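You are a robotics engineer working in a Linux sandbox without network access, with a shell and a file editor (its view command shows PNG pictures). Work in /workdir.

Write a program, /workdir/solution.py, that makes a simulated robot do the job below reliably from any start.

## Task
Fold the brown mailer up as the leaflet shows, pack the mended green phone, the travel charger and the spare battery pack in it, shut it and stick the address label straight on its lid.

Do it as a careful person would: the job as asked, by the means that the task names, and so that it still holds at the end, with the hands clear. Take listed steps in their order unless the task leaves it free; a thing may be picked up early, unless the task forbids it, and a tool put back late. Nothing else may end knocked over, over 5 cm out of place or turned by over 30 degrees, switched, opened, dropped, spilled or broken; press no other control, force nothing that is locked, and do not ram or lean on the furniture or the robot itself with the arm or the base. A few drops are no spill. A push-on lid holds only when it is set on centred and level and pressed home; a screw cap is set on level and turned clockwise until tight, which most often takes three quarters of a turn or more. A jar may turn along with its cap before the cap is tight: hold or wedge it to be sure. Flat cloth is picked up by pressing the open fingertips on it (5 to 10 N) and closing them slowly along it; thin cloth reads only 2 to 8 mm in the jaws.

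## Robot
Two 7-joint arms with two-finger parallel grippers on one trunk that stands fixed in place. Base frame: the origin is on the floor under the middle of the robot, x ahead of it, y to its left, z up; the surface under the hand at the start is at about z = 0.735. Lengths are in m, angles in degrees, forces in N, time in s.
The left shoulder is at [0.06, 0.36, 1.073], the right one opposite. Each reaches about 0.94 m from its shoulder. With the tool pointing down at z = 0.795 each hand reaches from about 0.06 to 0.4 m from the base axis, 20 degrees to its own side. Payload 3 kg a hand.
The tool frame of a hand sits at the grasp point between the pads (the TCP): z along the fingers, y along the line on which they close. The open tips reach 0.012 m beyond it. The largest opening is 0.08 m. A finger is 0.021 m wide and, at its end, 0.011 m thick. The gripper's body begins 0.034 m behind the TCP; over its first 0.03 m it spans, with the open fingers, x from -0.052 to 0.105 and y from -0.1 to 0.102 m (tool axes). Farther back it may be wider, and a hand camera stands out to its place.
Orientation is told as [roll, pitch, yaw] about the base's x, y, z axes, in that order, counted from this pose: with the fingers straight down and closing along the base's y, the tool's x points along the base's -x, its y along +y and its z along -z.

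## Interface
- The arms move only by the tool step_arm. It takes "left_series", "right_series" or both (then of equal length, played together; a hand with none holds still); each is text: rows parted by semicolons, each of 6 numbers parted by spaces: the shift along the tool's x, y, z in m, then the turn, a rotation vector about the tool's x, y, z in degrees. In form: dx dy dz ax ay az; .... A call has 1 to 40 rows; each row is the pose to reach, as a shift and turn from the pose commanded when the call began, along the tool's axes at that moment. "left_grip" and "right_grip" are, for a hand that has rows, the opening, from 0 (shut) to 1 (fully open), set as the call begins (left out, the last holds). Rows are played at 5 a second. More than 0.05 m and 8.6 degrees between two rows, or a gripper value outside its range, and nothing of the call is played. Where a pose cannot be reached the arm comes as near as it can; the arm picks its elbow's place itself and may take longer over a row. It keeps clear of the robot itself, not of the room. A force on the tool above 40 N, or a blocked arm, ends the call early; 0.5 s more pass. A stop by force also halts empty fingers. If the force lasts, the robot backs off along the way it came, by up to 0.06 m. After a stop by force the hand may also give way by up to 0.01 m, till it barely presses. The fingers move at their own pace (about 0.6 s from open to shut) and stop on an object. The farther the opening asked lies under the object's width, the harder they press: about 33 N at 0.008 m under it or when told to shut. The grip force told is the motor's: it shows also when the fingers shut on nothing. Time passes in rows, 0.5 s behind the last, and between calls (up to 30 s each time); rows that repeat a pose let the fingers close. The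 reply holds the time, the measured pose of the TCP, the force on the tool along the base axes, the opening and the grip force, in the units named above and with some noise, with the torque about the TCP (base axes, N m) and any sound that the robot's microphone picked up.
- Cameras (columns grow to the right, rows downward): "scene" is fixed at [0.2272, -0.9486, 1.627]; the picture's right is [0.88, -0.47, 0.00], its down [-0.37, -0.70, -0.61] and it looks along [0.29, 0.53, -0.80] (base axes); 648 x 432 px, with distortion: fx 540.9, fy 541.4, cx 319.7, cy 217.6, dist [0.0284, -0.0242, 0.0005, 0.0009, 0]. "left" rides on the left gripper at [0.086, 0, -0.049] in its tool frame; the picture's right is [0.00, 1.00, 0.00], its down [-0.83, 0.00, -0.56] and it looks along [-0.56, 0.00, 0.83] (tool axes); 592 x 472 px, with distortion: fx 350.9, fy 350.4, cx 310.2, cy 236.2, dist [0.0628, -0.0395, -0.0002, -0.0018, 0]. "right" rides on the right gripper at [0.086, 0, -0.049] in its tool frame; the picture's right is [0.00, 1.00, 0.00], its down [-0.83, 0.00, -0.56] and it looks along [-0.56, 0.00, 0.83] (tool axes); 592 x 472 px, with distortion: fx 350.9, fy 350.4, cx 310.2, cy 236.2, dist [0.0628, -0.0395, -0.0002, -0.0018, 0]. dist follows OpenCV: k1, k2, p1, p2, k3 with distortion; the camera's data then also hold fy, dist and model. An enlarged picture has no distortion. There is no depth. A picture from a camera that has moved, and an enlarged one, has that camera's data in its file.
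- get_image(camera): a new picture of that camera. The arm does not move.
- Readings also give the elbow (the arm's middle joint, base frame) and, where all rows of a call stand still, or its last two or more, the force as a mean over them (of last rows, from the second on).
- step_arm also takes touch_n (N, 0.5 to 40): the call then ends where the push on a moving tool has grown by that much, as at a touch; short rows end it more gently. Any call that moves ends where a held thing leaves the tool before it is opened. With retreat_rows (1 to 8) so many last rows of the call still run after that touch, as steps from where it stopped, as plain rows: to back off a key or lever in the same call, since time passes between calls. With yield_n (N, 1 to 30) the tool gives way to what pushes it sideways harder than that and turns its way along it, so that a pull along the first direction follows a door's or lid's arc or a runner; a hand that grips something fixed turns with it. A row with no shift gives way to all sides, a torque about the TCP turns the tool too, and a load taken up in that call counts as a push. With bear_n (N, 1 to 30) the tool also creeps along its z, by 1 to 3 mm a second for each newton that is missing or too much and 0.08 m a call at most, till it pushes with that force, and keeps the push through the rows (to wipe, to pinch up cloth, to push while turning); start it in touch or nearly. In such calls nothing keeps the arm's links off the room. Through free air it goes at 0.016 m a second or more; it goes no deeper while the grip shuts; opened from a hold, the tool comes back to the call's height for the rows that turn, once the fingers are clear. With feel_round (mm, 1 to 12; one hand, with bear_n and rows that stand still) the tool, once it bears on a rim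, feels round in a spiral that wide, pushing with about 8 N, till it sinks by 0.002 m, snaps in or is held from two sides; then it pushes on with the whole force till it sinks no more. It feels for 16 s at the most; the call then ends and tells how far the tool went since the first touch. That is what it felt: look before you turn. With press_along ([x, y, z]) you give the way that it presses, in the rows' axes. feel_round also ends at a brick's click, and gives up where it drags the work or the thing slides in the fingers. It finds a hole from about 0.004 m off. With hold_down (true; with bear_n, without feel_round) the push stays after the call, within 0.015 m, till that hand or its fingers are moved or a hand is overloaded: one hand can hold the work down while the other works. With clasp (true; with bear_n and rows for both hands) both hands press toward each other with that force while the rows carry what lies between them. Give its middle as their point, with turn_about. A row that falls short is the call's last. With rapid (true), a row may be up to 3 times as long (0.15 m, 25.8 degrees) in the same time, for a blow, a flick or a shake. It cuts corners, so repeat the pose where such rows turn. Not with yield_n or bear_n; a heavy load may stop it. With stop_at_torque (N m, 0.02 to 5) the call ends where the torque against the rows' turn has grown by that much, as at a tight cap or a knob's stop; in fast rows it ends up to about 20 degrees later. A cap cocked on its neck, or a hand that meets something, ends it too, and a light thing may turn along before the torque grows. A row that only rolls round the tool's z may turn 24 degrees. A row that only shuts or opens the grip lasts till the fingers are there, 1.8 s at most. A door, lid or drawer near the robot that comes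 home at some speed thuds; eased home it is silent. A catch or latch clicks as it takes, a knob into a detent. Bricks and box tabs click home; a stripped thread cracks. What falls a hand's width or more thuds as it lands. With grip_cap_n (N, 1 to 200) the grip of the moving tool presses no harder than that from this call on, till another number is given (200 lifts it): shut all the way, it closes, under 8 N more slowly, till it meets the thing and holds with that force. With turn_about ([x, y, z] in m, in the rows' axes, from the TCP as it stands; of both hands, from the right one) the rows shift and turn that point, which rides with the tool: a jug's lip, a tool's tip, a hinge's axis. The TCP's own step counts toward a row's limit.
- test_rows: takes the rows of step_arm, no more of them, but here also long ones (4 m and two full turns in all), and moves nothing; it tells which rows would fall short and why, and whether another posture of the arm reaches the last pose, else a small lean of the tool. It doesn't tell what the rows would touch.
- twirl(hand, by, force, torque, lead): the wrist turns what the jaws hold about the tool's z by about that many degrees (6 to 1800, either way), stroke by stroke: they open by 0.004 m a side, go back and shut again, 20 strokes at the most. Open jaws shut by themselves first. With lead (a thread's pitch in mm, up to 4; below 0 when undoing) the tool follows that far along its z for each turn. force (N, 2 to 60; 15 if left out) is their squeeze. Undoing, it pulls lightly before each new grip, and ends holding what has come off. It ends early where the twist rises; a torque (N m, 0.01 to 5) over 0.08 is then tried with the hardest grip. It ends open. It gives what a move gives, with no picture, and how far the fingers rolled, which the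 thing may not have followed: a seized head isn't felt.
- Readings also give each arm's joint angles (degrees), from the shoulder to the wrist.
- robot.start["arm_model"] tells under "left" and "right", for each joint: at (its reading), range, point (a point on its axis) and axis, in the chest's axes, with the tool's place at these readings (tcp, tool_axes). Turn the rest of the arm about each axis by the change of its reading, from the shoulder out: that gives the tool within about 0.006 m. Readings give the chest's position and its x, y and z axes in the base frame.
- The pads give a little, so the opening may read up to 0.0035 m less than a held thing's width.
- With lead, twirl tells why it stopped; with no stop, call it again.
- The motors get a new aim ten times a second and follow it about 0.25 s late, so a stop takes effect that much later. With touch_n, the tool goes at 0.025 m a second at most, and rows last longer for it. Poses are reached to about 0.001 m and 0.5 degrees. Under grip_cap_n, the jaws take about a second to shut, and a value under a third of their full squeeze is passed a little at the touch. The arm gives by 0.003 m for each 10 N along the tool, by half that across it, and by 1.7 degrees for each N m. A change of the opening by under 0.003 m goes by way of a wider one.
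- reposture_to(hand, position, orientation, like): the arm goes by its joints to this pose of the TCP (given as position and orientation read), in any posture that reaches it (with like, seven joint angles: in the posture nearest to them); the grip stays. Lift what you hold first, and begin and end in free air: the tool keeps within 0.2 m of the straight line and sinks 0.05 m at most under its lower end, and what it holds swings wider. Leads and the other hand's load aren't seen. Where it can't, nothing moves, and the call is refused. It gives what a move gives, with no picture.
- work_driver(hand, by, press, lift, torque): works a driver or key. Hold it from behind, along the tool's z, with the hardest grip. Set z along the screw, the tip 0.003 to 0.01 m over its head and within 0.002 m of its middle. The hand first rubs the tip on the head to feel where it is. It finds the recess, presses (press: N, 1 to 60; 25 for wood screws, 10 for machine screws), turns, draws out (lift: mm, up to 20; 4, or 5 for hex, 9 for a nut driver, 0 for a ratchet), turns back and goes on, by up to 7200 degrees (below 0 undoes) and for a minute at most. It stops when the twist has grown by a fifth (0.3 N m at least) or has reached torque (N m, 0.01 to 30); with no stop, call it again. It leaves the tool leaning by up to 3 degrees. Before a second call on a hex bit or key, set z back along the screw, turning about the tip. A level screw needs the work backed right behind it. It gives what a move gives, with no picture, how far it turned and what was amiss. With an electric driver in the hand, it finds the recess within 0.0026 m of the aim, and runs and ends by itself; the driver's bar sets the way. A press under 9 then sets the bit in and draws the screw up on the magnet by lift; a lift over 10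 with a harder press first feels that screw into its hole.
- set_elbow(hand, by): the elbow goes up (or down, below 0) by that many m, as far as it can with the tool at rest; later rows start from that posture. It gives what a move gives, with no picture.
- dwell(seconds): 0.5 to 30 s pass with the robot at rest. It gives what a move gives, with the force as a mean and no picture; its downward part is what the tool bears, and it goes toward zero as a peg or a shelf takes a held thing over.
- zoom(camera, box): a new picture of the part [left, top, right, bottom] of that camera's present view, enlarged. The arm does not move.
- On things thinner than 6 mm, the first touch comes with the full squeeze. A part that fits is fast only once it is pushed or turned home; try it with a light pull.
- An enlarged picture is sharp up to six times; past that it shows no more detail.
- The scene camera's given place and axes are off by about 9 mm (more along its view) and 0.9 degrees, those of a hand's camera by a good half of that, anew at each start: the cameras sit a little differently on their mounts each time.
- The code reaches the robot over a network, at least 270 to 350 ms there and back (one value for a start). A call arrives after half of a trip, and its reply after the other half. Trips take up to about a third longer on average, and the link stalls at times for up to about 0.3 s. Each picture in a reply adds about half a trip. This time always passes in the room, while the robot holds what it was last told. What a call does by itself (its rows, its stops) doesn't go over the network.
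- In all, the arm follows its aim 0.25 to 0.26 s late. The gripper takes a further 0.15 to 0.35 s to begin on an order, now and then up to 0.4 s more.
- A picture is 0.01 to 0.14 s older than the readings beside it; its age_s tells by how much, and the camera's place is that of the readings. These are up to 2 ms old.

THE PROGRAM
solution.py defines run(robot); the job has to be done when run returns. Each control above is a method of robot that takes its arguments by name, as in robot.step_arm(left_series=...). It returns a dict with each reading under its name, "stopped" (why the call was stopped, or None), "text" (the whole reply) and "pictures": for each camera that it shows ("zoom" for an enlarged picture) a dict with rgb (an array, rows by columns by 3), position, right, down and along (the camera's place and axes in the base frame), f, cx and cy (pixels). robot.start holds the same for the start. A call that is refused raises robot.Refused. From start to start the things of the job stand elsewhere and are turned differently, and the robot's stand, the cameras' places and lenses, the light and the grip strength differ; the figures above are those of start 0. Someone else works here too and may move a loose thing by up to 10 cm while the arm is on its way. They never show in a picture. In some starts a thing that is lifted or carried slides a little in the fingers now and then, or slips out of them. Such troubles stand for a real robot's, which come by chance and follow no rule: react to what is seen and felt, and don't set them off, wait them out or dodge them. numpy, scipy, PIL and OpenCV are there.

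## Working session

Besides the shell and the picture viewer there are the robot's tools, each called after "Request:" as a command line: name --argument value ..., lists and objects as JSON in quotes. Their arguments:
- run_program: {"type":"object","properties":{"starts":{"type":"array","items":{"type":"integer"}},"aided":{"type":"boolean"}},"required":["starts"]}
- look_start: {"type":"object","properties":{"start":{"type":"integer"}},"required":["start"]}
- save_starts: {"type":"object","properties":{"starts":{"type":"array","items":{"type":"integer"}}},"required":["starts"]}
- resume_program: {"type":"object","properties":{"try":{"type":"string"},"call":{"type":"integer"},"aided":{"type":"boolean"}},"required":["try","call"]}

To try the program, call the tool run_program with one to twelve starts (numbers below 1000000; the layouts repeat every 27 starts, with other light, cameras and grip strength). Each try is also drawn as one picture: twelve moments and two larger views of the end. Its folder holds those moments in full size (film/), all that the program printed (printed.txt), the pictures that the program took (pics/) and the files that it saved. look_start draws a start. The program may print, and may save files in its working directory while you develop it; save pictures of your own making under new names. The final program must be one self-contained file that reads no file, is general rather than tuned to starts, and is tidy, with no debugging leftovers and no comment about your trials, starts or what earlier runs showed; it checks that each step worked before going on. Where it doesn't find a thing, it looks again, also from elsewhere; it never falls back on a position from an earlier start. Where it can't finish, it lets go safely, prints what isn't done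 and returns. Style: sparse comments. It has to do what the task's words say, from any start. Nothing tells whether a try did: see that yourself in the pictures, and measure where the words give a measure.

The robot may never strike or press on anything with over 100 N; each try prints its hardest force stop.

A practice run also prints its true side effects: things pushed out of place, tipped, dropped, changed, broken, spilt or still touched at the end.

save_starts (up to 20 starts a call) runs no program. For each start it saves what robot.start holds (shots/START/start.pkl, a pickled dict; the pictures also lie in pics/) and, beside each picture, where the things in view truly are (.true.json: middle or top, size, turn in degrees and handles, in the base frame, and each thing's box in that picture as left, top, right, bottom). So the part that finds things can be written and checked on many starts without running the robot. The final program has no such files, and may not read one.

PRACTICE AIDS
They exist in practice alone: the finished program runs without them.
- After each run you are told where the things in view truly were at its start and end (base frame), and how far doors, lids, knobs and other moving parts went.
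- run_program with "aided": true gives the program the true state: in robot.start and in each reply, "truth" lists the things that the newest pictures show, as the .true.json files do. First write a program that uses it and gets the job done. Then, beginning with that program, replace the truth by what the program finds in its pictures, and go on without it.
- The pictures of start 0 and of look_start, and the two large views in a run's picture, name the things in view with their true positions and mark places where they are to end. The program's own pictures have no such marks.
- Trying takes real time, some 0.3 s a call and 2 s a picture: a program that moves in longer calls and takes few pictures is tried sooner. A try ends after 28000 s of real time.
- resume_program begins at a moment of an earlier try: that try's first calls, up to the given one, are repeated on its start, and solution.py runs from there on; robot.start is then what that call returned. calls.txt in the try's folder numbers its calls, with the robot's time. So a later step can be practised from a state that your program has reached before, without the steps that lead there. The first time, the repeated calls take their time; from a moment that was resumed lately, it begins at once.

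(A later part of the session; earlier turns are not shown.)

```bash
cd /workdir; cat dev/model.py dev/eyes.py dev/plan.py
```

```text
def _panels():
    P={'B':(None,None,None,[(-93.2,-51.3),(93.2,-51.3),(93.2,51.3),(-93.2,51.3)])}
    P['FW']=('B',(0,-51.3),(-1,0),[(-89.8,-51.3),(-89.8,-111.7),(-10.5,-111.7),(-8,-104.5),(0,-101.2),(8,-104.5),(10.5,-111.7),(89.8,-111.7),(89.8,-51.3)])
    P['BW']=('B',(0,51.3),(1,0),[(89.8,51.3),(89.8,112.2),(-89.8,112.2),(-89.8,51.3)])
    P['L']=('BW',(0,112.2),(1,0),[(82.4,112.2),(82.4,212.2),(-82.4,212.2),(-82.4,112.2)])
    P['TF']=('L',(0,212.2),(1,0),[(77.2,212.2),(77.2,245),(75,254),(69,262),(62,265),(54,266.2),(-54,266.2),(-62,265),(-69,262),(-75,254),(-77.2,245),(-77.2,212.2)])
    for n,g in(('L',-1),('R',1)):
        m=lambda pts:[(g*x,y) for x,y in pts]
        ear=[(90,55),(133,55),(136.8,58.5),(136.8,94.7),(111.5,108.7),(90,109.8)]
        P[n+'FE']=('FW',(g*90,0),(0,-g),m([(x,-y) for x,y in ear]))
        P[n+'BE']=('BW',(g*90,0),(0,-g),m(ear))
        P[n+'OW']=('B',(g*93.2,0),(0,-g),m([(93.2,-51.3),(99,-52.8),(154.4,-52.8),(154.4,52.8),(99,52.8),(93.2,51.3)]))
        P[n+'WT']=(n+'OW',(g*154.4,0),(0,-g),m([(154.4,-48.7),(161.1,-48.7),(161.1,48.7),(154.4,48.7)]))
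        P[n+'IW']=(n+'WT',(g*161.1,0),(0,-g),m([(161.1,-48.7),(219.3,-45.7),(219.3,-10),(222.3,-9.5),(222.3,9.5),(219.3,10),(219.3,45.7),(161.1,48.7)]))
        P[n+'LW']=('L',(g*82,0),(0,-g),m([(82,114),(91.5,116),(103.8,122),(115.8,132.7),(125.6,144.6),(133.6,156.7),(133.6,186.7),(82,205.2)]))
    return P
PANELS=_panels()
def panel_frames(ang):
    F={}
    for k,(par,piv,ax,pts) in PANELS.items():
        if par is None: F[k]=(np.eye(3),np.zeros(3));continue
        R,t=F[par];Q=rot([*ax,0],ang.get(k,0));p=np.array([*piv,0.])
        F[k]=(R@Q,t+R@(p-Q@p))
    return F
def panel_cloud(ang,step=4):
    out={}
    for k,(R,t) in panel_frames(ang).items():
        pts=np.array(PANELS[k][3],np.float32);lo=pts.min(0);hi=pts.max(0)
        G=[(x,y) for x in np.arange(lo[0],hi[0],step) for y in np.arange(lo[1],hi[1],step) if cv2.pointPolygonTest(pts,(float(x),float(y)),False)>0]
        for a,b in zip(pts,np.roll(pts,1,0)): G+=list(np.linspace(a,b,int(np.linalg.norm(a-b)/step*2)+2))
        G=np.array(G);out[k]=np.c_[G,np.zeros(len(G))]@R.T+t
    return out
def box_dist(q,lo,hi):
    d=np.maximum(np.array(lo)-q,q-np.array(hi));return np.linalg.norm(np.maximum(d,0),axis=1)+np.minimum(d.max(1),0)
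def hand_dist(p,R,w,pts):
    """mm, same frame; distances to fingers, body, camera"""
    q=(pts-p)@R;f=np.c_[q[:,0],np.abs(q[:,1])-w/2,q[:,2]]
    fin=np.minimum(box_dist(f,(-10.5,0,-8),(10.5,11.5,12)),box_dist(f-np.c_[0*f[:,0],np.clip((-8-f[:,2])*.55,0,15),0*f[:,0]],(-10.5,0,-34),(10.5,11.5,-8)))
    body=np.minimum(box_dist(q,(-21,-102,-60),(21,102,-34)),box_dist(q,(-32,-102,-100),(32,102,-55)))
    body=np.minimum(body,box_dist(q,(-46,-90,-200),(46,46,-100)))
    body=np.minimum(body,box_dist(q,(-52,-18,-77),(-20,18,-40)))
    cam=np.minimum(box_dist((q-[93,0,-59])@rot([0,1,0],-34),(-13,-13,-13),(13,13,13)),box_dist((q-[55,0,-85])@rot([0,1,0],-34),(-40,-7,-5),(40,7,5)))
    return fin.min(),body.min(),cam.min()
def chart():
    """Which panel lies at each millimetre of the flat blank, and points along every panel's rim."""
    owner=np.full((600,600),-1,np.int16); rim=[]
    for i,(_,_,_,outline) in enumerate(PANELS.values()):
        pts=np.array(outline); cv2.fillPoly(owner,[np.int32((pts+300)*16)],i,shift=4)
        turn=np.sign(cv2.contourArea(np.float32(pts),True))
        for a,b in zip(pts,np.roll(pts,-1,0)):
            n=int(norm(b-a)/6+.3); d=unit(b-a)
            rim+=[(i,*(a+(b-a)*(k+.5)/n),d[1]*turn,-d[0]*turn) for k in range(n)]
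    return owner,np.array(rim)
OWNER,RIM=chart()
class Shot:
    """A picture without distortion, with the balls that stand for the arms in front of it."""
    def __init__(s,camera,pic,balls):
        s.camera=camera; s.C=np.array(pic['position'])*1000; s.R=np.array([pic['right'],pic['down'],pic['along']])
        s.K=np.array([[pic['f'],0,pic['cx']],[0,pic.get('fy') or pic['f'],pic['cy']],[0,0,1]])
        rgb=np.float32(pic['rgb'])/255; s.size=rgb.shape[1::-1]
        if pic.get('dist') is not None:
            rgb=cv2.remap(rgb,*cv2.initUndistortRectifyMap(s.K,np.array(pic['dist'],float),None,s.K,s.size,cv2.CV_32FC1),cv2.INTER_LINEAR,borderMode=cv2.BORDER_REPLICATE)
        s.rgb=cv2.GaussianBlur(rgb,(0,0),.7); s.balls=balls[np.linalg.norm(balls[:,:3]-s.C,axis=1)>balls[:,3]+45]
    def pose(s,state):
        fix=np.array([state.get((s.camera,i),0.) for i in range(6)])
        return s.C+fix[3:]@s.R,Rot.from_rotvec(fix[:3],degrees=True).as_matrix()@s.R
    def project(s,P,state):
        C,R=s.pose(state); q=(P-C)@(s.K@R).T
        return q[...,:2]/np.maximum(q[...,2:],1)
    def inside(s,uv,margin=6): return ((uv>margin)&(uv<np.array(s.size)-margin)).all(-1)
    def sees(s,P,state):
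        C=s.pose(state)[0]; ray=P-C; far=np.linalg.norm(ray,axis=-1,keepdims=True); to=s.balls[:,:3]-C
        t=np.clip(ray/far@to.T,0,far)
        return s.inside(s.project(P,state))&((to**2).sum(1)-2*t*(ray/far@to.T)+t*t>(s.balls[:,3]+4)**2).all(-1)
    def sample(s,uv): return cv2.remap(s.rgb,np.float32(uv),None,cv2.INTER_LINEAR,borderMode=cv2.BORDER_REPLICATE)
    def top_view(s,G,state):
        """The colours at a grid of points, and which of these are in sight."""
        seen=cv2.resize(np.uint8(s.sees(G[::3,::3],state)),G.shape[1::-1],interpolation=cv2.INTER_NEAREST)
        return s.sample(s.project(G,state)),seen>0
def grid(centre,half,step):
    a,b=[np.arange(-v,v+step/2,step) for v in half]
    return np.stack(np.broadcast_arrays(centre[0]+a[:,None],centre[1]+b,float(centre[2])),-1)
def warmth(rgb):
    """1 on card and wood, -1 on the mat, about 0 on what is grey."""
    r,g,b=np.moveaxis(rgb,-1,0)
    return np.clip((r-(g+b)/2)/(r+g+b+.05)/.11,-1,1)
def placed(state):
    M=Rz(state['yaw']); c=vec(state['x'],state['y'],CARD+state.get('z',0))
    F=panel_frames(state).values()
    return M@np.array([R for R,t in F]),np.array([t for R,t in F])@M.T+c
def first_hit(C,P,Rs,ts):
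    """The panel that each ray from C through P meets first, and where (1 is at P)."""
    o=np.einsum('kji,kj->ki',Rs,C-ts)[:,None]; d=(P-C)@Rs
    t=-(o[...,2]-1.5*np.sign(o[...,2]))/np.where(np.abs(d[...,2])<1e-6,1e-6,d[...,2])
    ij=np.clip(o[...,:2]+t[...,None]*d[...,:2]+300.5,0,599).astype(int)
    t=np.where((OWNER[ij[...,1],ij[...,0]]==np.arange(len(Rs))[:,None])&(t>0),t,9)
    return np.where(t.min(0)<9,t.argmin(0),-1),t.min(0)
class Edges:
    """The mailer's edges as a picture should show them."""
    def __init__(s,shot,state,skip=()):
        Rs,ts=placed(state); C=shot.pose(state)[0]; k=RIM[:,0].astype(int); R=Rs[k]; s.shot=shot
        out=(R[:,:,:2]@RIM[:,3:,None])[...,0]; face=R[:,:,2]; along=np.cross(face,out)
        P=(R[:,:,:2]@RIM[:,1:3,None])[...,0]+ts[k]; ray=(P-C)/np.linalg.norm(P-C,axis=1,keepdims=True)
        n=np.cross(along,ray); length=np.linalg.norm(n,axis=1); n*=(np.sign((n*out).sum(1))/(length+1e-9))[:,None]
        side=1.5*np.sign((n*face).sum(1)); P=P+face*side[:,None]; far=np.linalg.norm(P-C,axis=1)
        front=first_hit(C,P-n,Rs,ts); behind,t=first_hit(C,P+n*3.5,Rs,ts); depth=(t-1)*far
        keep=(length>.3)&((front[0]==k)|((front[1]-1)*far>-5))&(depth>7)&shot.sees(P,state)&~np.isin(k,skip)
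        s.k=k[keep]; s.local=np.c_[RIM[:,1:3],side][keep]; s.P=P[keep]; s.n=n[keep]; s.free=behind[keep]<0
        s.uv=shot.project(s.P,state); s.step=shot.project(s.P+s.n,state)-s.uv
    def shifts(s,state,frames):
        """How many millimetres each edge point lies farther out in another state."""
        P=(frames[0][s.k]@s.local[...,None])[...,0]+frames[1][s.k]
        return ((s.shot.project(P,state)-s.uv)*s.step).sum(1)/(s.step**2).sum(1)
    def evidence(s,t):
        """How much like the card's edge the picture looks at the offsets t."""
        if not len(s.k): return np.zeros((0,len(t)))
        pixel=1/np.linalg.norm(s.step,axis=1); w=np.maximum(pixel,.6)[:,None]
        a,b=[s.shot.sample(s.uv[:,None]+s.step[:,None]*(t+d)[...,None]) for d in(-w,w)]
        e=np.linalg.norm(a-b,axis=2)/(np.linalg.norm(a+b,axis=2)/2+.15)
        return e/(e+.12)+.25*np.where(s.free[:,None],warmth(a)-warmth(b),0)*np.minimum(1,e*4)
def refine(shots,state,loose,reach=(8,4,2,1),skip=()):
    """Fits the values named in loose (each with its spread) to the edges in the pictures."""
    start=dict(state); state=dict(state); keys=list(loose); spread=np.array([loose[k] for k in keys],float)
    for sigma in reach:
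        t=np.linspace(-2.5,2.5,41)*sigma; J=[]; found=[]; weight=[]
        tries=[{**state,k:state.get(k,0)+.05} for k in keys]; tries=[(v,placed(v)) for v in tries]
        for shot in shots:
            E=Edges(shot,state,skip); e=E.evidence(t); best=(e*np.exp(-t**2/sigma**2/8)).argmax(1)
            w=np.maximum(e-e[np.arange(len(e)),best,None]*.7,0)*(np.abs(t-t[best,None])<max(1.5,sigma/3))+1e-9
            found.append(w@t/w.sum(1)); weight.append(np.maximum(e[np.arange(len(e)),best]-.2,0)**2)
            J.append(np.array([E.shifts(*v)/.05 for v in tries]).T)
        J,found,weight=np.vstack(J),np.hstack(found),np.hstack(weight)
        off=np.array([state.get(k,0)-start.get(k,0) for k in keys]); d=off*0
        for scale in(3,2,1,.6,.5):
            w=weight/(1+((found-J@d)/scale/sigma)**2)**2/sigma
            d=np.linalg.solve(J.T@(J*w[:,None])+np.diag(spread**-2),J.T@(w*found)-off/spread**2)
        state.update({k:state.get(k,0)+v for k,v in zip(keys,d)})
    return state
def support(shots,state,panels=None,skip=()):
    """The share of the edges in sight that the pictures bear out, and their number."""
    good=[]
    for shot in shots:
        E=Edges(shot,state,skip); e=E.evidence(np.linspace(-1.5,1.5,5))
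        good+=list(e.max(1)[np.isin(E.k,panels) if panels else slice(None)]>.42)
    return (float(np.mean(good)) if good else 0.),len(good)
def search(shots,state,reach,turn,step,skip=()):
    """Tries the mailer's outline all over a square and a range of turns."""
    shifts=np.float32(grid((0,0,0),(reach,reach),step).reshape(-1,1,3)); best=[]
    warm=[cv2.GaussianBlur(warmth(shot.rgb),(0,0),2*shot.K[0,0]/norm(shot.C-vec(state['x'],state['y'],CARD))) for shot in shots]
    for yaw in state['yaw']+np.arange(-turn,turn+1,4):
        guess={**state,'yaw':yaw}; score=np.zeros(len(shifts))
        for shot,image in zip(shots,warm):
            E=Edges(shot,guess,skip); P,n=E.P[E.free][::2],E.n[E.free][::2]
            if not len(P): continue
            a,b=[np.float32(shot.project(shifts+P+n*d,state)) for d in(-step*.8,step*.8)]
            score+=((cv2.remap(image,a,None,cv2.INTER_LINEAR)-cv2.remap(image,b,None,cv2.INTER_LINEAR))*shot.inside(a)*shot.inside(b)).sum(1)
        dx,dy,_=shifts[score.argmax(),0]; best.append((score.max(),{**guess,'x':state['x']+dx,'y':state['y']+dy}))
    return max(best,key=lambda v:v[0])[1]
def family(*names):
    """The numbers of these panels and of all that hang on them."""
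    names=set(names)
    for name,(parent,*_) in PANELS.items():
        if parent in names: names.add(name)
    return [i for i,name in enumerate(PANELS) if name in names]
def scan(shots,state,name,angles,skip=()):
    """The angle of one hinge that suits the pictures best."""
    def score(a): return sum((E.evidence(np.linspace(-1.5,1.5,5)).max(1)-.5).sum() for E in(Edges(shot,{**state,name:a},skip) for shot in shots))
    return max(angles,key=lambda a:score(a)-min(abs(a-state.get(name,0)),30)*.08)
SIZES=dict(battery=(44,62,17),charger=(36,44,21),phone=(48,112,16),label=(62,80,0))
def coloured(kind,rgb,state):
    """Where a picture has the colour of that thing; the card's colour serves as white balance."""
    r,g,b=np.moveaxis(rgb*np.float32(vec(.76,.63,.47)/state['card']),-1,0); total=r+g+b+.03; warm=(r-b)/total; green=(g-(r+b)/2)/total
    if kind=='mat': return (warm<-.1)&((g-b)/total>-.06)&((g-b)/total<.05)
    if kind=='phone': return (g>r*1.06)&((g-b)/total>.055)
    if kind=='battery': return (warm<-.05)&((b-g)/total>.055)
    if kind=='label': return (b>.6)&(warm<.09)
    return (warm>-.085)&(warm<.07)&(np.abs(green)<.035)&(total<1.75)
def disc(d): return cv2.getStructuringElement(cv2.MORPH_ELLIPSE,(d,d))
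def outlines(mask,close,thin):
    mask=cv2.morphologyEx(np.uint8(mask),cv2.MORPH_CLOSE,disc(close))
    cv2.drawContours(mask,cv2.findContours(mask,cv2.RETR_EXTERNAL,cv2.CHAIN_APPROX_SIMPLE)[0],-1,1,-1)
    return cv2.findContours(cv2.morphologyEx(mask,cv2.MORPH_OPEN,disc(thin)),cv2.RETR_EXTERNAL,cv2.CHAIN_APPROX_NONE)[0]
def spot(shot,state,kind,centre,half):
    """Where that thing lies, with its top at the centre's height: a list of (misfit, x, y, heading of its short side)."""
    G=grid(centre,half,1); rgb,seen=shot.top_view(G,state); mask=coloured(kind,rgb,state)&seen; found=[]
    if kind=='charger':
        others=np.zeros(mask.shape,np.uint8)
        for other in('phone','battery'):
            for c in outlines(coloured(other,rgb,state),7,9): cv2.fillConvexPoly(others,cv2.convexHull(c),1)
        mask&=others==0
    *size,high=SIZES[kind]; C=shot.pose(state)[0]
    for c in outlines(mask,9 if kind=='battery' else 5,15):
        if not .6<cv2.contourArea(c)/np.prod(size)<2: continue
        pts=c[:,0,::-1]+G[0,0,:2]; turns=np.arange(0,90,.5)
        first=turns[np.argmin([np.ptp(np.percentile(pts@Rz(a)[:2,:2],[4,96],axis=0),axis=0).prod() for a in turns])]; fits=[]
        for yaw in(first,first-90):
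            M=Rz(yaw)[:2,:2]; lo,hi=np.percentile(pts@M,[4,96],axis=0)+[[-.5],[.5]]; eye=C[:2]@M
            flank=(np.clip(eye,lo,hi)-eye)*high/(C[2]-centre[2]); extra=hi-lo-size
            seen_flank=np.clip(extra,0,np.abs(flank))
            fits.append((np.abs(extra-seen_flank).sum()+np.prod(hi-lo)/cv2.contourArea(c)*30-30,*M@((lo+hi)/2+np.sign(flank)*seen_flank/2),yaw))
        found.append(min(fits))
    return sorted(f for f in found if f[0]<14)
def find_mat(shots,state):
    G=grid((570,-350,MAT),(500,440),4); score=np.zeros(G.shape[:2],np.float32); count=score+.01
    for shot in shots:
        rgb,seen=shot.top_view(G,state); score+=seen*coloured('mat',rgb,state); count+=seen
    share=score/count; local=(G-vec(state['x'],state['y'],0))@Rz(state['yaw']); ij=np.clip(local[...,:2]+300.5,0,599).astype(int)
    vote=np.float32((share*2-1)*(count>.5)*(OWNER[ij[...,1],ij[...,0]]<0))
    fit=cv2.boxFilter(vote,-1,(121,111),normalize=False,borderType=cv2.BORDER_CONSTANT)
    return G[np.unravel_index(fit.argmax(),fit.shape)][:2]
def turn_of(a): return (a+180)%360-180
def phasor(a): return np.exp(1j*np.radians(a))
WEIGHT,SPREAD=45j,140
PUSHES=[(g*p.real+1j*p.imag,g*n.real+1j*n.imag) for g in(-1,1) for p,n in((25-111.7j,1j),(75-111.7j,1j),(15+266.2j,-1j),(42+266.2j,-1j),(219.3+30j,-1),(219.3-30j,-1),
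    (195+47j,-1j),(195-47j,1j),(77.2+232j,-1),(136.8+78j,-1),(136.8-78j,-1),(133.6+172j,-1))]
HULL=np.array([g*p.real+1j*p.imag for g in(-1,1) for p in(30-112j,105-112j,137-95j,178-70j,220-46j,222+0j,220+46j,178+90j,150+135j,134+187j,100+230j,70+263j,22+266j)])
def pushed(point,normal,far):
    """The shift and the turn of the flat blank, in its own frame, when a point of its edge is pushed that far."""
    lever=((point-WEIGHT).conjugate()*normal).imag; pole=WEIGHT+1j*normal*SPREAD**2/lever
    turn=np.exp(1j*np.sign(lever)*far/abs(point-pole))
    return pole*(1-turn),turn
def plan_push(start,goal,blank_room,finger_room):
    """The first of the few pushes that take the blank to the goal; poses are complex (place, turn)."""
    far=np.arange(0,221,10.); point,normal=[np.array(v)[:,None] for v in zip(*PUSHES)]
    shift,turn=pushed(point,normal,far); finger=shift+turn*(point-normal*14); finger[:,0]-=normal[:,0]*10
    place,turned,cost,first=np.array([start[0]]),np.array([start[1]]),np.zeros(1),None; best=(np.inf,None)
    for depth in range(5):
        c,e=place[:,None,None],turned[:,None,None]; C,E=c+e*shift,e*turn
        tight=np.maximum(0,-blank_room(C,E)); tight=np.maximum.accumulate(np.maximum(0,tight-tight[...,:1]),axis=2)
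        blocked=np.maximum.accumulate(finger_room(c+e*finger)<0,axis=2)|(far==0)
        total=(cost[:,None,None]+1+far/500+tight/4+blocked*1e3).ravel(); C,E=C.ravel(),E.ravel()
        miss=np.hypot(abs(C-goal[0])/14,np.degrees(np.angle(E/goal[1]))/8)
        index=np.arange(len(total)); first=index if first is None else first[index//shift.size]
        done=total+np.maximum(miss-.5,0)*1.2; k=done.argmin()
        if done[k]<best[0]: best=done[k],first[k]
        if best[0]<depth+2.2: break
        rank=np.argsort(total+abs(C+E*WEIGHT-goal[0]-goal[1]*WEIGHT)/90+abs(np.angle(E/goal[1]))*1.6)[:3000]
        cells=np.c_[C.real/18,C.imag/18,np.angle(E)*7][rank].round()
        keep=rank[np.sort(np.unique(cells,axis=0,return_index=True)[1])[:120]]
        place,turned,cost,first=C[keep],E[keep],total[keep],first[keep]
    if best[0]>500: raise Trouble('no room to push the mailer')
    i,j=divmod(best[1],len(far)); print('   plan %.1f'%best[0],PUSHES[i],far[j])
    return *PUSHES[i],far[j]
```

```bash
cd /workdir; cat dev/fold.py
```

```text
TIP,BACK,LABEL=12,11,810.3
def heading(a): return np.array([cos(a),sin(a),0.])
def lean(d,t,x=None):
    """Tool axes with the wrist leaning by t toward heading d and the camera toward heading x."""
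    return rot(heading(d+90),t)@frame(-UP,x=heading(d if x is None else x))
def drop(R,w=0):
    """How far the fingers reach below the TCP."""
    return TIP*-R[2,2]+9*abs(R[2,0])+(w/2+10)*abs(R[2,1])
def against(P,n,R,w=0):
    """The TCP at which a fingertip touches the point P of a face whose outward normal is n."""
    q=np.tanh(6*R.T@n)
    return P-R@[-9*q[0],-(w/2+10)*q[1],TIP]
def span(a,b,step): return np.linspace(a,b,int(np.ceil(abs(b-a)/step))+1)
STROKES=dict(back=([-32,15,35,52,90,120,150],(-16,9,24,40,77,77,77),(36,34,33,31,30,30,30),(-4,6,10,11,9,9,9),(46,41,39,37,33,30,38),(14,11,15,24,26,24,21)),
    low=([-30,40,88],(55,30,20),(28,30,32),(0,0,0),(43,42,37),(5,5,7)),
    high=([25,90,120,155],(90,)*4,(10,19,19,19),(0,)*4,(46,32,27,33),(25,27,27,27)))
def ear_pose(g,stroke,e,w=0):
    """The pose that has pushed an ear of side g to the angle e, touching it low so that its wall stays up."""
    keys=STROKES[stroke]; k=1 if stroke=='back' else -1
    a,t,u,r,z=[np.interp(e,keys[0],v) for v in keys[1:]]
    R=Rz(-a)@rot(X,-u)@lean(0,t); Q=rot(X,-k*6); H=vec(90,k*51.3,0)
    along=Q@vec(cos(e),-k*sin(e),0); n=Q@vec(sin(e),k*cos(e),0)
    tip=np.array([(x,y,TIP) for x in(-9,9) for y in((w/2,w/2+10) if w else(-10,10))])*[1,np.sign(heading(90-a)@R[:,1]),1]@R.T
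    p=np.linalg.solve([n,along,UP],[n@H+1.5-(tip@n).min(),along@(H-tip.mean(0))+r,z-tip[:,2].min()])
    return p*[g,1,1],R*np.outer([g,1,1],[1,g,1])
class Fold:
    def __init__(s,robot):
        s.b=Bot(robot); s.sc=robot.start['pictures'].get('scene') if 'pictures' in robot.start else None
        if s.sc is None: s.sc=s.b.pic('scene',show=False)
        s.A={}; s.place(vec(560,-400,CARD),np.eye(3)); s.top=150; s.braced=s.holding=None; s.unsure={}; s.clicked=False
    def place(s,c,M): s.c,s.M=s.b.ref=np.array(c,float),M
    def T(s,p,R): return s.c+s.M@p,s.M@R
    def at(s,h): return s.M.T@(s.b.pose(h)[0]-s.c)
    def aim(s,h): return s.M.T@(s.b.cmd[h][0]-s.c),s.M.T@s.b.cmd[h][1]
    def F(s,h): return s.M.T@s.b.force(h)
    def via(s,h,poses,**kw): return s.b.via(h,[s.T(p,R) for p,R in poses],**kw)
    def go(s,h,p,R=None,**kw): return s.via(h,[(p,s.aim(h)[1] if R is None else R)],**kw)
    def shift(s,h,d,**kw): return s.b.shift(h,s.M@d,**kw)
    def touch(s,h,d,*a): return s.b.touch(h,s.M@d,*a)
    def rise(s,h):
        p=s.aim(h)[0]
        if p[2]<s.top-5: s.go(h,vec(p[0],p[1],s.top))
    def fly(s,h,p,R,*ahead,grip=None,then=()):
        s.rise(h)
        s.b.fly(h,[s.T(*w) for w in((vec(p[0],p[1],max(p[2],s.top)),R),(p,R))+ahead]+list(then))
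        if p[2]<s.top: s.go(h,p,R,grip=grip)
    def rep(s,tag,*pts,half=60,fit=False):
        seen={}
        for P in pts:
            u,v=project(s.sc,s.c+s.M@vec(*P)); hh=half*2/3
            u=np.clip(u,half,648-half); v=np.clip(v,hh,432-hh)
            s.b.pic('scene',[u-half,v-hh,u+half,v+hh],show=False); seen.update(s.b.truth)
        new={short(k):t['now'] for k,t in seen.items() if 'now' in t}; m=seen.get('brown mailer')
        print('>>',tag,' '.join('%s=%.0f'%kv for kv in sorted(new.items()) if abs(kv[1])>2.9 and not(kv[0] in('RFE','RBE') and -14<kv[1]<0)),m and (m['centre'],m['yaw'],m['tilt']))
        return seen
    def hold(s,h,p,R,force=30,grip=70):
        b=s.b; p=vec(*p)
        s.go(h,p+UP*(drop(R,grip)+9),R,grip=grip,hold=1)
        b.touch(h,-UP*16)
        down=[float(v) for v in -R.T@UP]
        b.shift(h,0,hold=4,bear_n=force*.8,hold_down=True,press_along=down)
        side=b.force(h)*[1,1,0]
        b.shift(h,side/2.4,step=.7,hold=3,bear_n=force,hold_down=True,press_along=down)
    def bear(s,h): s.b.sync(h); s.b.shift(h,0,hold=4,bear_n=30,hold_down=True,press_along=[float(v) for v in -s.b.cmd[h][1].T@UP])
    def let_go(s,h,up=15):
        b=s.b; b.sync(h); b.shift(h,UP*(up+22),step=14); b.sync(h)
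    def level(s,h,z,tol=.5):
        for i in range(3):
            d=z-s.at(h)[2]
            if abs(d)<tol: break
            s.shift(h,UP*d*.8,hold=2,step=2)
    def pry(s,h,H,U,L,R,ang,push,shrink=0):
        """Lifts a flat panel's edge by friction. H: a point of its hinge, U: outward, L: its length."""
        P=lambda u,z:H+(u+BACK)*U+(z+TIP)*UP
        for attempt in range(3):
            s.via(h,[(P(L+7,25),R),(P(L+6,5),R),(P(L+6,2.5),R)],grip=0,hold=3)
            s.level(h,TIP-.3)
            for i in range(2):
                s.touch(h,-U*((s.at(h)-P(L-6,0))@U),2.5,1)
                if (s.at(h)-P(L,0))@U<3.5: break
            s.level(h,TIP-.8)
            for i in range(5):
                d=push-s.F(h)@U
                if d<.15*push: break
                s.shift(h,-U*min(d/2.6,3),step=1,hold=2)
            p0=s.aim(h)[0]; off=U*((s.at(h)-P(L,0))@U+.5)
            arc=lambda a:U*((L-shrink*a/ang)*cos(a)-L)+UP*(L-shrink*a/ang)*sin(a)
            s.via(h,[(p0+arc(a),R) for a in 57/L*np.array([.6,1.5,2.7,4,5.5])],hold=1)
            s.via(h,[(p0+arc(a),R) for a in span(420/L,ang,130/L)],hold=2)
            held=s.F(h)@U>1 or abs(H[0])>100
            s.rep('pried %s'%held,H+U*L*.4+UP*20)
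            s.via(h,[(P(0,0)+off+U*(L*cos(a)+1+(ang-a)*.3)+UP*(L*sin(a)+1),R) for a in span(ang*.9,ang*.1,500/L)])
            if held: return off
        raise Trouble('panel would not lift')
    def crease(s,h,pose,k,goal):
        """Presses a long wall over, till the fingertip's place tells that it lies at the goal angle."""
        a=goal-6
        s.via(h,[pose(v) for v in span(132,a,2)],hold=2)
        for i in range(5):
            R=s.M.T@s.b.pose(h)[1]; tip=s.at(h)+R[:,2]*TIP
            edge=max((tip+R[:,j]*d for j,w in((0,10),(1,10.5)) for d in(-w,w)),key=lambda p:-k*p[1])
            now=181.6-np.degrees(np.arctan2(edge[2],51.3-k*edge[1])); print('   wall %.1f'%now)
            if now>goal-.8 or norm(s.F(h))>32: break
            a+=min(goal-now,4); s.via(h,[pose(a)],step=1.5,hold=2)
    def front_wall(s):
        h,g='left','right'; H=vec(55,-51.3,0); U=-Y; L=60.4; s.A['FW']=None
        R=lean(0,0); RH=lean(122,28)
        s.fly(h,H+U*80+UP*150,R,(H+U*80,R),(H-U*30+UP*40,R)); s.fly(g,vec(-38,20,150),RH,(vec(-38,20,15),RH)); s.hold(g,(-38,20,0),RH)
        off=s.pry(h,H,U,L,R,42,11) if s.box.get('FW',0)<14 else U*0
        s.let_go(g); s.hold(g,(-45,150,0),RH)
        P=lambda u,z:H+off+(u+BACK)*U+(z+TIP)*UP
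        def arc(a):
            if a<=90: return P(L*cos(a)+1.5*sin(a)-np.interp(a,[15,30,60,90],[1,3,1,0]),L*sin(a)-np.interp(a,[15,45,90],[9,10,10]))
            r=np.interp(a,[90,120],[50,55]); return P(r*cos(a)+1.5*sin(a),r*sin(a)-1.5*cos(a))
        s.via(h,[(arc(15)+U*6,R)]+[(arc(a),R) for a in span(15,130,4)])
        s.crease(h,lambda a:(arc(a),R),-1,151); s.rep('FW bent',(0,-30,20))
        s.b.sync(h)
        s.via(h,[(arc(a),R) for a in span(135,80,12)]+[(arc(80)+UP*40,R)])
        s.let_go(g,100); s.A['FW']=83; s.box.update(FW=85,LFE=-10,RFE=-10)
    def back_wall(s):
        h,g='right','left'; H=vec(-15,51.3,0); U=Y; L=215.7; s.A['BW']=None
        R=lean(0,0,0); RH=lean(-58,28)
        s.fly(h,vec(-42,285,150),R,(vec(-42,285,10),R),(vec(-15,285,20),lean(90,30)))
        s.fly(g,vec(48,135,130),RH,(vec(48,135,20),RH),(vec(170,0,20),lean(-25,28))); s.hold(g,(48,135,0),RH); s.braced=s.b.pose(g)[0]
        s.pry(h,vec(-42,212.2,0),U,54.8,R,52,11); s.rep('flap rest',(0,200,20))
        s.shift(h,vec(0,15,10))
        RH=lean(-25,28); s.let_go(g,30); s.go(g,vec(170,0,60),RH); s.hold(g,(170,0,0),RH,grip=60)
        def pose(a):
            t=np.interp(a,[3,10,25,45,77,90,105,150],[28,32,40,50,57,48,32,10]); R=lean(90,t)
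            r=np.interp(a,[5,15,30,45,60,77,90,105,120,150],[L-12,L-16,L-18,L-24,L-38,165,120,56,54,55])
            along=U*cos(a)+UP*sin(a); out=U*sin(a)-UP*cos(a)
            return H+along*r+out*1.5-R@vec(-10,0,TIP),R
        p,R=pose(4); p[2]=drop(R)+4.5
        s.via(h,[(p+U*24+UP*10,R),(p+U*22+UP*2,R),(p+U*18,R),(p+U*9,R),(p,R)]+[pose(a) for a in span(5.5,20,1.5)]); s.rep('BW 20',(0,130,20),half=90)
        s.via(h,[pose(a) for a in span(22,77,3)]); s.rep('BW 77',(0,70,80))
        s.via(h,[pose(a) for a in span(78,105,2)]); s.rep('BW 105',(0,30,80))
        s.via(h,[pose(a) for a in span(108,130,3)])
        s.crease(h,pose,1,151); s.rep('BW bent',(0,0,20))
        s.b.sync(h)
        s.via(h,[pose(a) for a in span(135,105,6)]+[(pose(105)[0]+U*d,lean(90,32)) for d in(10,20,35,60)])
        s.top=290; s.A.update(BW=88,L=2,TF=26); s.box.update(BW=88,L=2,TF=26,LBE=-10,RBE=-10); s.rep('BW rest',(0,30,60),half=90)
    def turn_box(s,c,yaw):
        """Slides the mailer to another place by its front wall."""
        h='right'; b=s.b; c=np.r_[c,CARD]; now=s.box['yaw']; d=turn_of(yaw-now); options=[]; wall=s.box['FW']
        under=s.box.get('BW',0)>30
        for x,cam,turn in itertools.product((-32,32),(0,180),(d,d-360*np.sign(d))[:1+(abs(d)>120)]):
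            R=lean(-90,5,cam); p=vec(x,-51.3-48*cos(wall),47.8); steps=np.linspace(0,1,int(max(abs(turn)/4,norm(c-s.c)/12))+2)
            way=[(p+vec(0,-y*under,z),lean(-90,5+t*under,cam)) for y,z,t in((45,70,15),(22,40,15),(5,14,7),(0,0,0))]
            slide=[(s.c+(c-s.c)*k+Rz(now+turn*k)@p,Rz(now+turn*k)@R) for k in steps]
            path=[s.T(way[0][0]+UP*(s.top-118),way[0][1]),s.T(*way[0])]+slide[::6]+[(c+Rz(yaw)@(way[0][0]+UP*z),Rz(yaw)@way[0][1]) for z in(0,s.top-118)]
            options.append((b.posture(h,path)[0][0]-abs(turn)/60+3*(x*cos(cam)>0),way,slide,path))
        _,way,slide,path=max(options,key=lambda o:o[0]); s.rise(h); b.fly(h,path); s.go(h,*way[0],grip=40); s.via(h,way[1:],step=14,hold=1)
        b.shift(h,0,grip=0,hold=4)
        if not .5<b.width(h)<14: raise Trouble('nothing between the fingers')
        s.carrying=1; b.via(h,slide[1:],hold=1,loose=True); s.believe({**s.box,'x':c[0],'y':c[1],'yaw':yaw}); s.carrying=0
        b.shift(h,0,grip=40,hold=3); s.via(h,way[-2::-1],step=20)
    def ears(s,g):
        h='right'; k='LR'[g>0]; s.A[k+'BE']=None
        W=60 if g<0 else 46; back=lambda e,w=W:ear_pose(g,'back',e,w); low=lambda e:ear_pose(g,'low',e); high=lambda e:ear_pose(g,'high',e)
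        p,R=back(-27,76)
        s.fly(h,p+vec(g*70,0,60),R,(p,R),back(50),back(150),low(0),high(150),(vec(g*235,-22,12),high(150)[1]),grip=76)
        s.via(h,[(p+vec(g*35,0,8),R),(p+vec(g*10,0,2),R),(p,R)]); s.rep('back ear start',(g*90,30,30),half=45)
        s.via(h,[back(e,76) for e in span(-27,2,6)]); s.via(h,[back(e) for e in span(10,156,6)],grip=W,hold=1,soft=True); s.rep('back ear bent',(g*90,30,30),half=45)
        p,R=back(85)
        s.via(h,[back(e) for e in span(145,85,12)]+[(p-R[:,2]*45,R),(vec(g*135,-95,100),low(-30)[1])]); s.rep('back ear rest',(g*70,50,30),half=45)
        s.A[k+'BE']=85; s.A[k+'FE']=None
        p,R=low(-30)
        s.via(h,[(p+vec(g*15,-10,50),R)],grip=0,hold=2)
        s.via(h,[(p+vec(0,-3,8),R),(p,R)]+[low(e) for e in span(-30,82,7)]); s.rep('front ear 88',(g*90,-30,30),half=45)
        p,R=high(25)
        s.via(h,[low(e) for e in (70,50,30)]+[(p+vec(g*12,-8,8),R),(p,R)]); s.rep('front ear between',(g*90,-30,30),half=45)
        s.via(h,[high(e) for e in span(25,100,7)],hold=1); s.rep('front ear 100',(g*90,-30,30),half=45)
        s.via(h,[high(e) for e in span(105,155,7)],hold=1); s.rep('front ear bent',(g*90,-30,30),half=45)
        s.via(h,[high(e) for e in span(145,90,12)]+[(high(90)[0]+vec(g*15,0,d),R) for d in(0,55)]); s.rep('front ear rest',(g*90,-30,30),(g*70,50,30),half=45)
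        s.A[k+'FE']=85; s.box.update({k+'FE':85,k+'BE':85})
    def walls(s,tag): s.rep(tag,(0,0,30),half=45)
    def square_up(s,g):
        h='right'; R=lean(-90,18 if g<0 else 8); x=g*50; s.A['FW']=s.A['BW']=None
        s.via(h,[(vec(g*130,-100,70),R),(vec(x,-100,52),R),(vec(x,-80,56),R),(vec(x,-63,56),R)],hold=1); s.walls('FW pushed')
        s.via(h,[(vec(x,-70,56),R),(vec(x,-85,60),R),(vec(x,-85,260),R),(vec(x,125,260),R),(vec(x,125,200),R),(vec(x,70,202),R),(vec(x,45,202),R),(vec(x,25,202),R)],hold=1); s.walls('BW pushed')
        s.via(h,[(vec(x,35,205),R),(vec(x,50,215),R),(vec(x,60,260),R),(vec(g*230,-20,260),R)]); s.walls('squared')
        s.A.update(FW=87,BW=87)
    def side(s,g):
        k='LR'[g>0]; s.A[k+'OW']=None
        h='right'; U=X*g; H=vec(g*93.2,-10,0); L=126.2; R=lean(0,0,-90); tilt=20 if g<0 else 4; R1=lean(-90,tilt); s.b.sounds=''
        s.go(h,vec(g*236,-24,80),R); s.walls('ears done')
        off=s.pry(h,vec(g*158,-24,0),U,61.4,R,48,9); s.shift(h,vec(g*10,0,20)); s.rep('side pried',(g*150,0,10),half=45)
        if g<0: s.square_up(g)
        P=lambda u,z,w=0:H+off+(u+BACK+w/2)*U+(z+TIP)*UP
        def arc(k):
            ow,curl,d,low,out,fwd=[np.interp(k,[0,10,20,30,40,50],v) for v in((0,0,24,50,74,92),(13,35,35,35,32,28),(0,0,0,3,16,24),(9,9,9,7,0,0),(10,16,26,26,12,0),(0,0,0,4,14,20))]
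            a=ow+curl; E=H+off+U*(63*cos(ow)+(63-d)*cos(a)+d/16*sin(a))+UP*(63*sin(ow)+(63-d)*sin(a)-d/16*cos(a))
            Q=rot(Y,g*out)@lean(-90,fwd*tilt/20)
            return E+rot(Y,g*out)@(U*BACK+UP*(TIP-low)),Q
        p,Q=arc(0)
        s.via(h,[(p+U*10+UP*45,Q),(p+U*9+UP*8,Q),(p+U*7+UP*1,Q)]+[arc(k) for k in span(0,20,1.2)]); s.rep('side 24',(g*150,0,30))
        s.via(h,[arc(k) for k in span(21,50,1.2)]); s.rep('side up',(g*90,0,50)); s.walls('')
        R=R1
        def over(f,w):
            u=-3.3-40*sin(f)+5.5*cos(f); z=61+40*cos(f)+5.5*sin(f)
            return P(u,z,w)
        s.via(h,[(over(f,0),R) for f in span(30,45,5)]); s.rep('side 45',(g*90,0,50)); s.walls('')
        for w in(20,40,60): s.go(h,over(45,w),grip=w,hold=1)
        s.via(h,[(over(f,60),R) for f in span(50,95,5)]); s.rep('side 95',(g*90,0,50)); s.walls('')
        mid=lambda w,z:H+off*.5+U*(2.3-w/2)+UP*(z+TIP)
        for w,z in((52,53),(44,45),(44,33),(34,31)): s.go(h,mid(w,z),grip=w,hold=1,step=4,soft=True)
        s.rep('side rolled',(g*90,0,30),half=45)
    def lock(s,g):
        h='right'; k='LR'[g>0]; tilt=20 if g<0 else 4; R=lean(-90,tilt); s.b.sounds=''
        mid=lambda w,z:vec(g*(95.5-w/2),-10,z+TIP)
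        seat=63.6-34*cos(tilt)+21*sin(tilt)
        for attempt in range(4):
            for i in range(3):
                if not s.go(h,mid(11,seat-6),grip=0,hold=5,step=4,soft=True,grip_cap_n=200)['stopped']: break
            s.go(h,mid(11,seat-23),step=2,hold=2,soft=True,grip_cap_n=(10,13,8,11)[attempt]); s.rep('side pressed',(g*90,0,30),half=45)
            if not s.b.last['stopped'] and s.F(h)[2]<31: s.shift(h,UP*max(-4,(s.F(h)[2]-34)/3.1),step=1,hold=2,soft=True); s.rep('side pressed',(g*90,0,30),half=45)
            s.go(h,mid(11,seat-15),grip=15,hold=2,step=4,soft=True,grip_cap_n=200)
            s.go(h,mid(11,seat-25),step=2,soft=True,touch_n=24); s.rep('side home',(g*90,0,30),half=45)
            if s.b.heard('click'): break
        else: raise Trouble('no click')
        s.shift(h,-R[:,2]*80); s.rep('side rest',(g*90,0,30),half=45)
        s.A.update({k+'OW':90,k+'WT':90,k+'IW':90})
    def lid_back(s):
        h='right'; R=lean(-90,12); s.A['L']=None
        P=lambda a:(vec(55,51.3+94*sin(a)-1.5,61+94*cos(a))-R@vec(-9,0,TIP),R)
        s.via(h,[(vec(75,-30,170),R),P(-8)]+[P(a) for a in span(0,80,5)],grip=0,hold=2); s.rep('lid back',(0,60,80))
        s.via(h,[P(a) for a in span(70,20,10)]+[(vec(75,40,220),R)]); s.rep('lid rest',(0,60,80)); s.A['L']=-36; s.box['L']=-36; s.top=240
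    def lid_frame(s,tilt): return vec(0,51.3+61*cos(s.box['BW']),61*sin(s.box['BW'])),rot(X,tilt)
    def fork(s,g,tilt,angle,back=0):
        H,Q=s.lid_frame(tilt); d=90-90*g-g*angle; R=rot(X,max(tilt,tilt*.3))@lean(d,32,d)
        return H+Q@(vec(g*82,0,59)+heading(d)*38)-R[:,2]*back,R
    def straddle(s,g,tilt,u,v):
        H,Q=s.lid_frame(tilt); R=Q@lean(90-90*g,72,270-90*g)
        return H+Q@vec(g*(82-u),v,56)-R[:,2]*TIP,R
    def wings(s):
        T=8; rest=s.box['BW']-90+s.box['L']; s.A['L']=None
        for g,h in((1,'right'),(-1,'left')):
            t=rest if g>0 else T
            s.fly(h,*s.fork(g,t,0,70),s.fork(g,T,0),s.fork(g,T,40),s.fork(g,T,80),grip=60)
            s.via(h,[s.fork(g,t,0,70),s.fork(g,t,0)],grip=60,hold=1); s.shift(h,UP*0,grip=16 if g>0 else 6,hold=3,loose=True)
            if g>0:
                s.via(h,[s.fork(g,a,0) for a in span(t,T,5)],hold=1,loose=True); s.shift(h,UP*0,grip=0,hold=3,loose=True)
                s.box['L']=T+90-s.box['BW']; s.keep({}); shot=s.snap(); s.tell('held %s'%s.measure([shot],{}),shot)
            s.rep('wing held',(0,50,110),half=70)
        for g,h in((-1,'left'),(1,'right')):
            s.via(h,[s.fork(g,T,a) for a in span(0,80,6)],grip=6,hold=2,loose=True); s.rep('wing turned',(g*82,50,110),half=50)
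            s.via(h,[s.fork(g,T,a) for a in span(74,36,6)],loose=True)
            s.via(h,[s.fork(g,T,36),s.fork(g,T,36,45)],grip=24,loose=True); s.rep('wing free',(g*82,50,110),half=50)
            s.via(h,[s.fork(g,T,10,130)]); p,R=s.straddle(g,T,-130,0)
            s.b.fly(h,[s.T(*w) for w in((p+UP*50,R),s.straddle(g,T,-52,5),s.straddle(g,T,28,-2))])
            s.via(h,[s.straddle(g,T,-75,0),s.straddle(g,T,-52,5)],grip=30,hold=1)
            s.via(h,[s.straddle(g,T,u,v) for u,v in((-35,3),(-10,-9),(10,-11),(28,-11))],step=6,hold=1,loose=True); s.rep('wing pushed',(g*82,50,110),half=50)
            s.go(h,*s.straddle(g,T,28,-2),grip=0,grip_cap_n=12,step=2,hold=4,loose=True); s.rep('wing squeezed',(g*82,50,110),half=50)
        s.unsqueeze('right',1,T)
    def unsqueeze(s,h,g,T):
        s.go(h,*s.straddle(g,T,28,-11),grip=34,grip_cap_n=200,hold=2,loose=True)
        s.via(h,[s.straddle(g,T,-10,-11),s.straddle(g,T,-60,0)],step=12,loose=True); s.rep('wing rest',(g*82,50,110),half=50)
    def corner(s,tilt,deep,cam,x=25):
        H,Q=s.lid_frame(tilt); R=Q@rot(X,-36)@lean(0,0,cam)
        return H+Q@vec(x,0,100)+R[:,2]*(deep-TIP),R
    def shut(s):
        h='right'; T=8; W=40; cam=0; D=25
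        s.shift(h,vec(30,-20,60)); s.top=270; s.box.update(LLW=92,RLW=92); s.inspect(RLW=(0,120))
        s.fly(h,*s.corner(T,-60,cam),s.corner(T,D,cam),s.corner(66,D,cam),(vec(25,-20,75),lean(90,10,cam)),grip=W)
        s.via(h,[s.corner(T,-35,cam)],grip=W); s.via(h,[s.corner(T,D,cam)],step=5,hold=2,loose=True); s.rep('flap folded',(0,30,130),half=70)
        s.unsqueeze('left',-1,T); s.shift('left',vec(-30,0,60))
        for a,e in((T,24),(24,45),(45,66)):
            s.via(h,[s.corner(t,D,cam) for t in span(a,e,2)],hold=1,loose=True); s.rep('lid %d'%e,(0,0,80),half=60)
        def press(tilt):
            H,Q=s.lid_frame(tilt); R=rot(X,np.interp(tilt,[66,78,90],[30,0,-5]))@lean(0,0,cam)
            return H+Q@vec(25,1.5,69)-R@vec(0,W/2*np.sign(R[1,1]),TIP),R
        s.via(h,[press(t) for t in span(67,80,1.5)],hold=1,loose=True); s.rep('lid 80',(0,0,60),half=50)
        s.via(h,[press(t) for t in span(82,96,2)],hold=2,soft=True,touch_n=15); s.rep('lid 90',(0,0,60),half=50)
        s.shift(h,UP*60,step=15); s.rep('lid rest',(0,0,60),half=50)
    def take_label(s,L,yaw):
        h='left'; b=s.b; F=heading(yaw); R=frame(F*cos(42)-UP*sin(42),x=np.cross(UP,F)); P=lambda d,z:(L+F*(d-40)+UP*z,R)
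        b.fly(h,[P(-50,60),P(0,8),P(-35,100),s.T(*s.label_pose(0,90)),s.T(*s.label_pose(1))])
        b.go(h,*P(-25,8),grip=34); b.exact(h,*P(1,7)); b.shift(h,0,grip=0,hold=5,soft=True)
        b.via(h,[P(-7,21),P(-30,62)],step=4,loose=True); b.via(h,[P(-35,100)],loose=True)
    def label_pose(s,k,up=0):
        R=frame(Y*cos(42)-UP*sin(42),x=-X); span_,high=[np.interp(k,[0,.25,.5,.75,1],v) for v in((49,57,63,67,68),(50,39,28,18,10))]
        return vec(20,41-span_,62+high+up)-R[:,2]*TIP,R
    def lay_label(s):
        h,g='left','right'; RG=lean(60,52); tip=lambda z:vec(22,27,62+z+drop(RG,0))-RG[:,2]*TIP*[1,1,0]
        s.via(h,[s.label_pose(0,90),s.label_pose(0,12)],step=25,loose=True); p,R=s.label_pose(0,6); s.b.exact(h,*s.T(p,R)); s.rep('label over',(20,0,70),half=50); print(s.b.truth.get('address label'))
        for k in(0,.25,.5,.75,1):
            s.via(h,[s.label_pose(k)],step=3,hold=1,loose=True); s.rep('label %.2f'%k,(20,0,70),half=50); print(s.b.truth.get('address label'))
        s.b.fly(g,[s.T(tip(0)+vec(130,40,80),RG),s.T(tip(0),RG)])
        s.via(g,[(tip(30)+vec(40,40,0),RG),(tip(6),RG)],grip=0,hold=1); s.shift(g,-UP*10,step=2,hold=2); s.rep('label pinned',(20,0,70),half=50)
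        p,R=s.label_pose(1)
        s.go(h,p+R[:,1]*np.sign(R[2,1])*4,grip=9,hold=2,loose=True); s.rep('label open',(20,0,70),half=50)
        s.shift(h,-Y*14+UP*2,step=2,loose=True); s.rep('label left',(20,0,70),half=50)
        s.shift(h,-Y*20+UP*6,step=3,loose=True); s.rep('label left',(20,0,70),half=50); print(s.b.truth.get('address label'))
        s.shift(h,vec(-60,-20,80)); s.b.go(h,vec(400,100,1000))
        s.shift(g,UP*50,step=10); R=lean(0,0,0)
        s.go(g,vec(20,31,100),R,grip=0)
        s.via(g,[(vec(x,y,62+TIP+dz+.045*(y-50)),R) for y in(28,0,-28) for x in(3,37) for dz in(6,0,-3,-3,6)],step=8); s.shift(g,UP*60); s.rep('label pressed',(20,0,70),half=50); print(s.b.truth.get('address label'))
```

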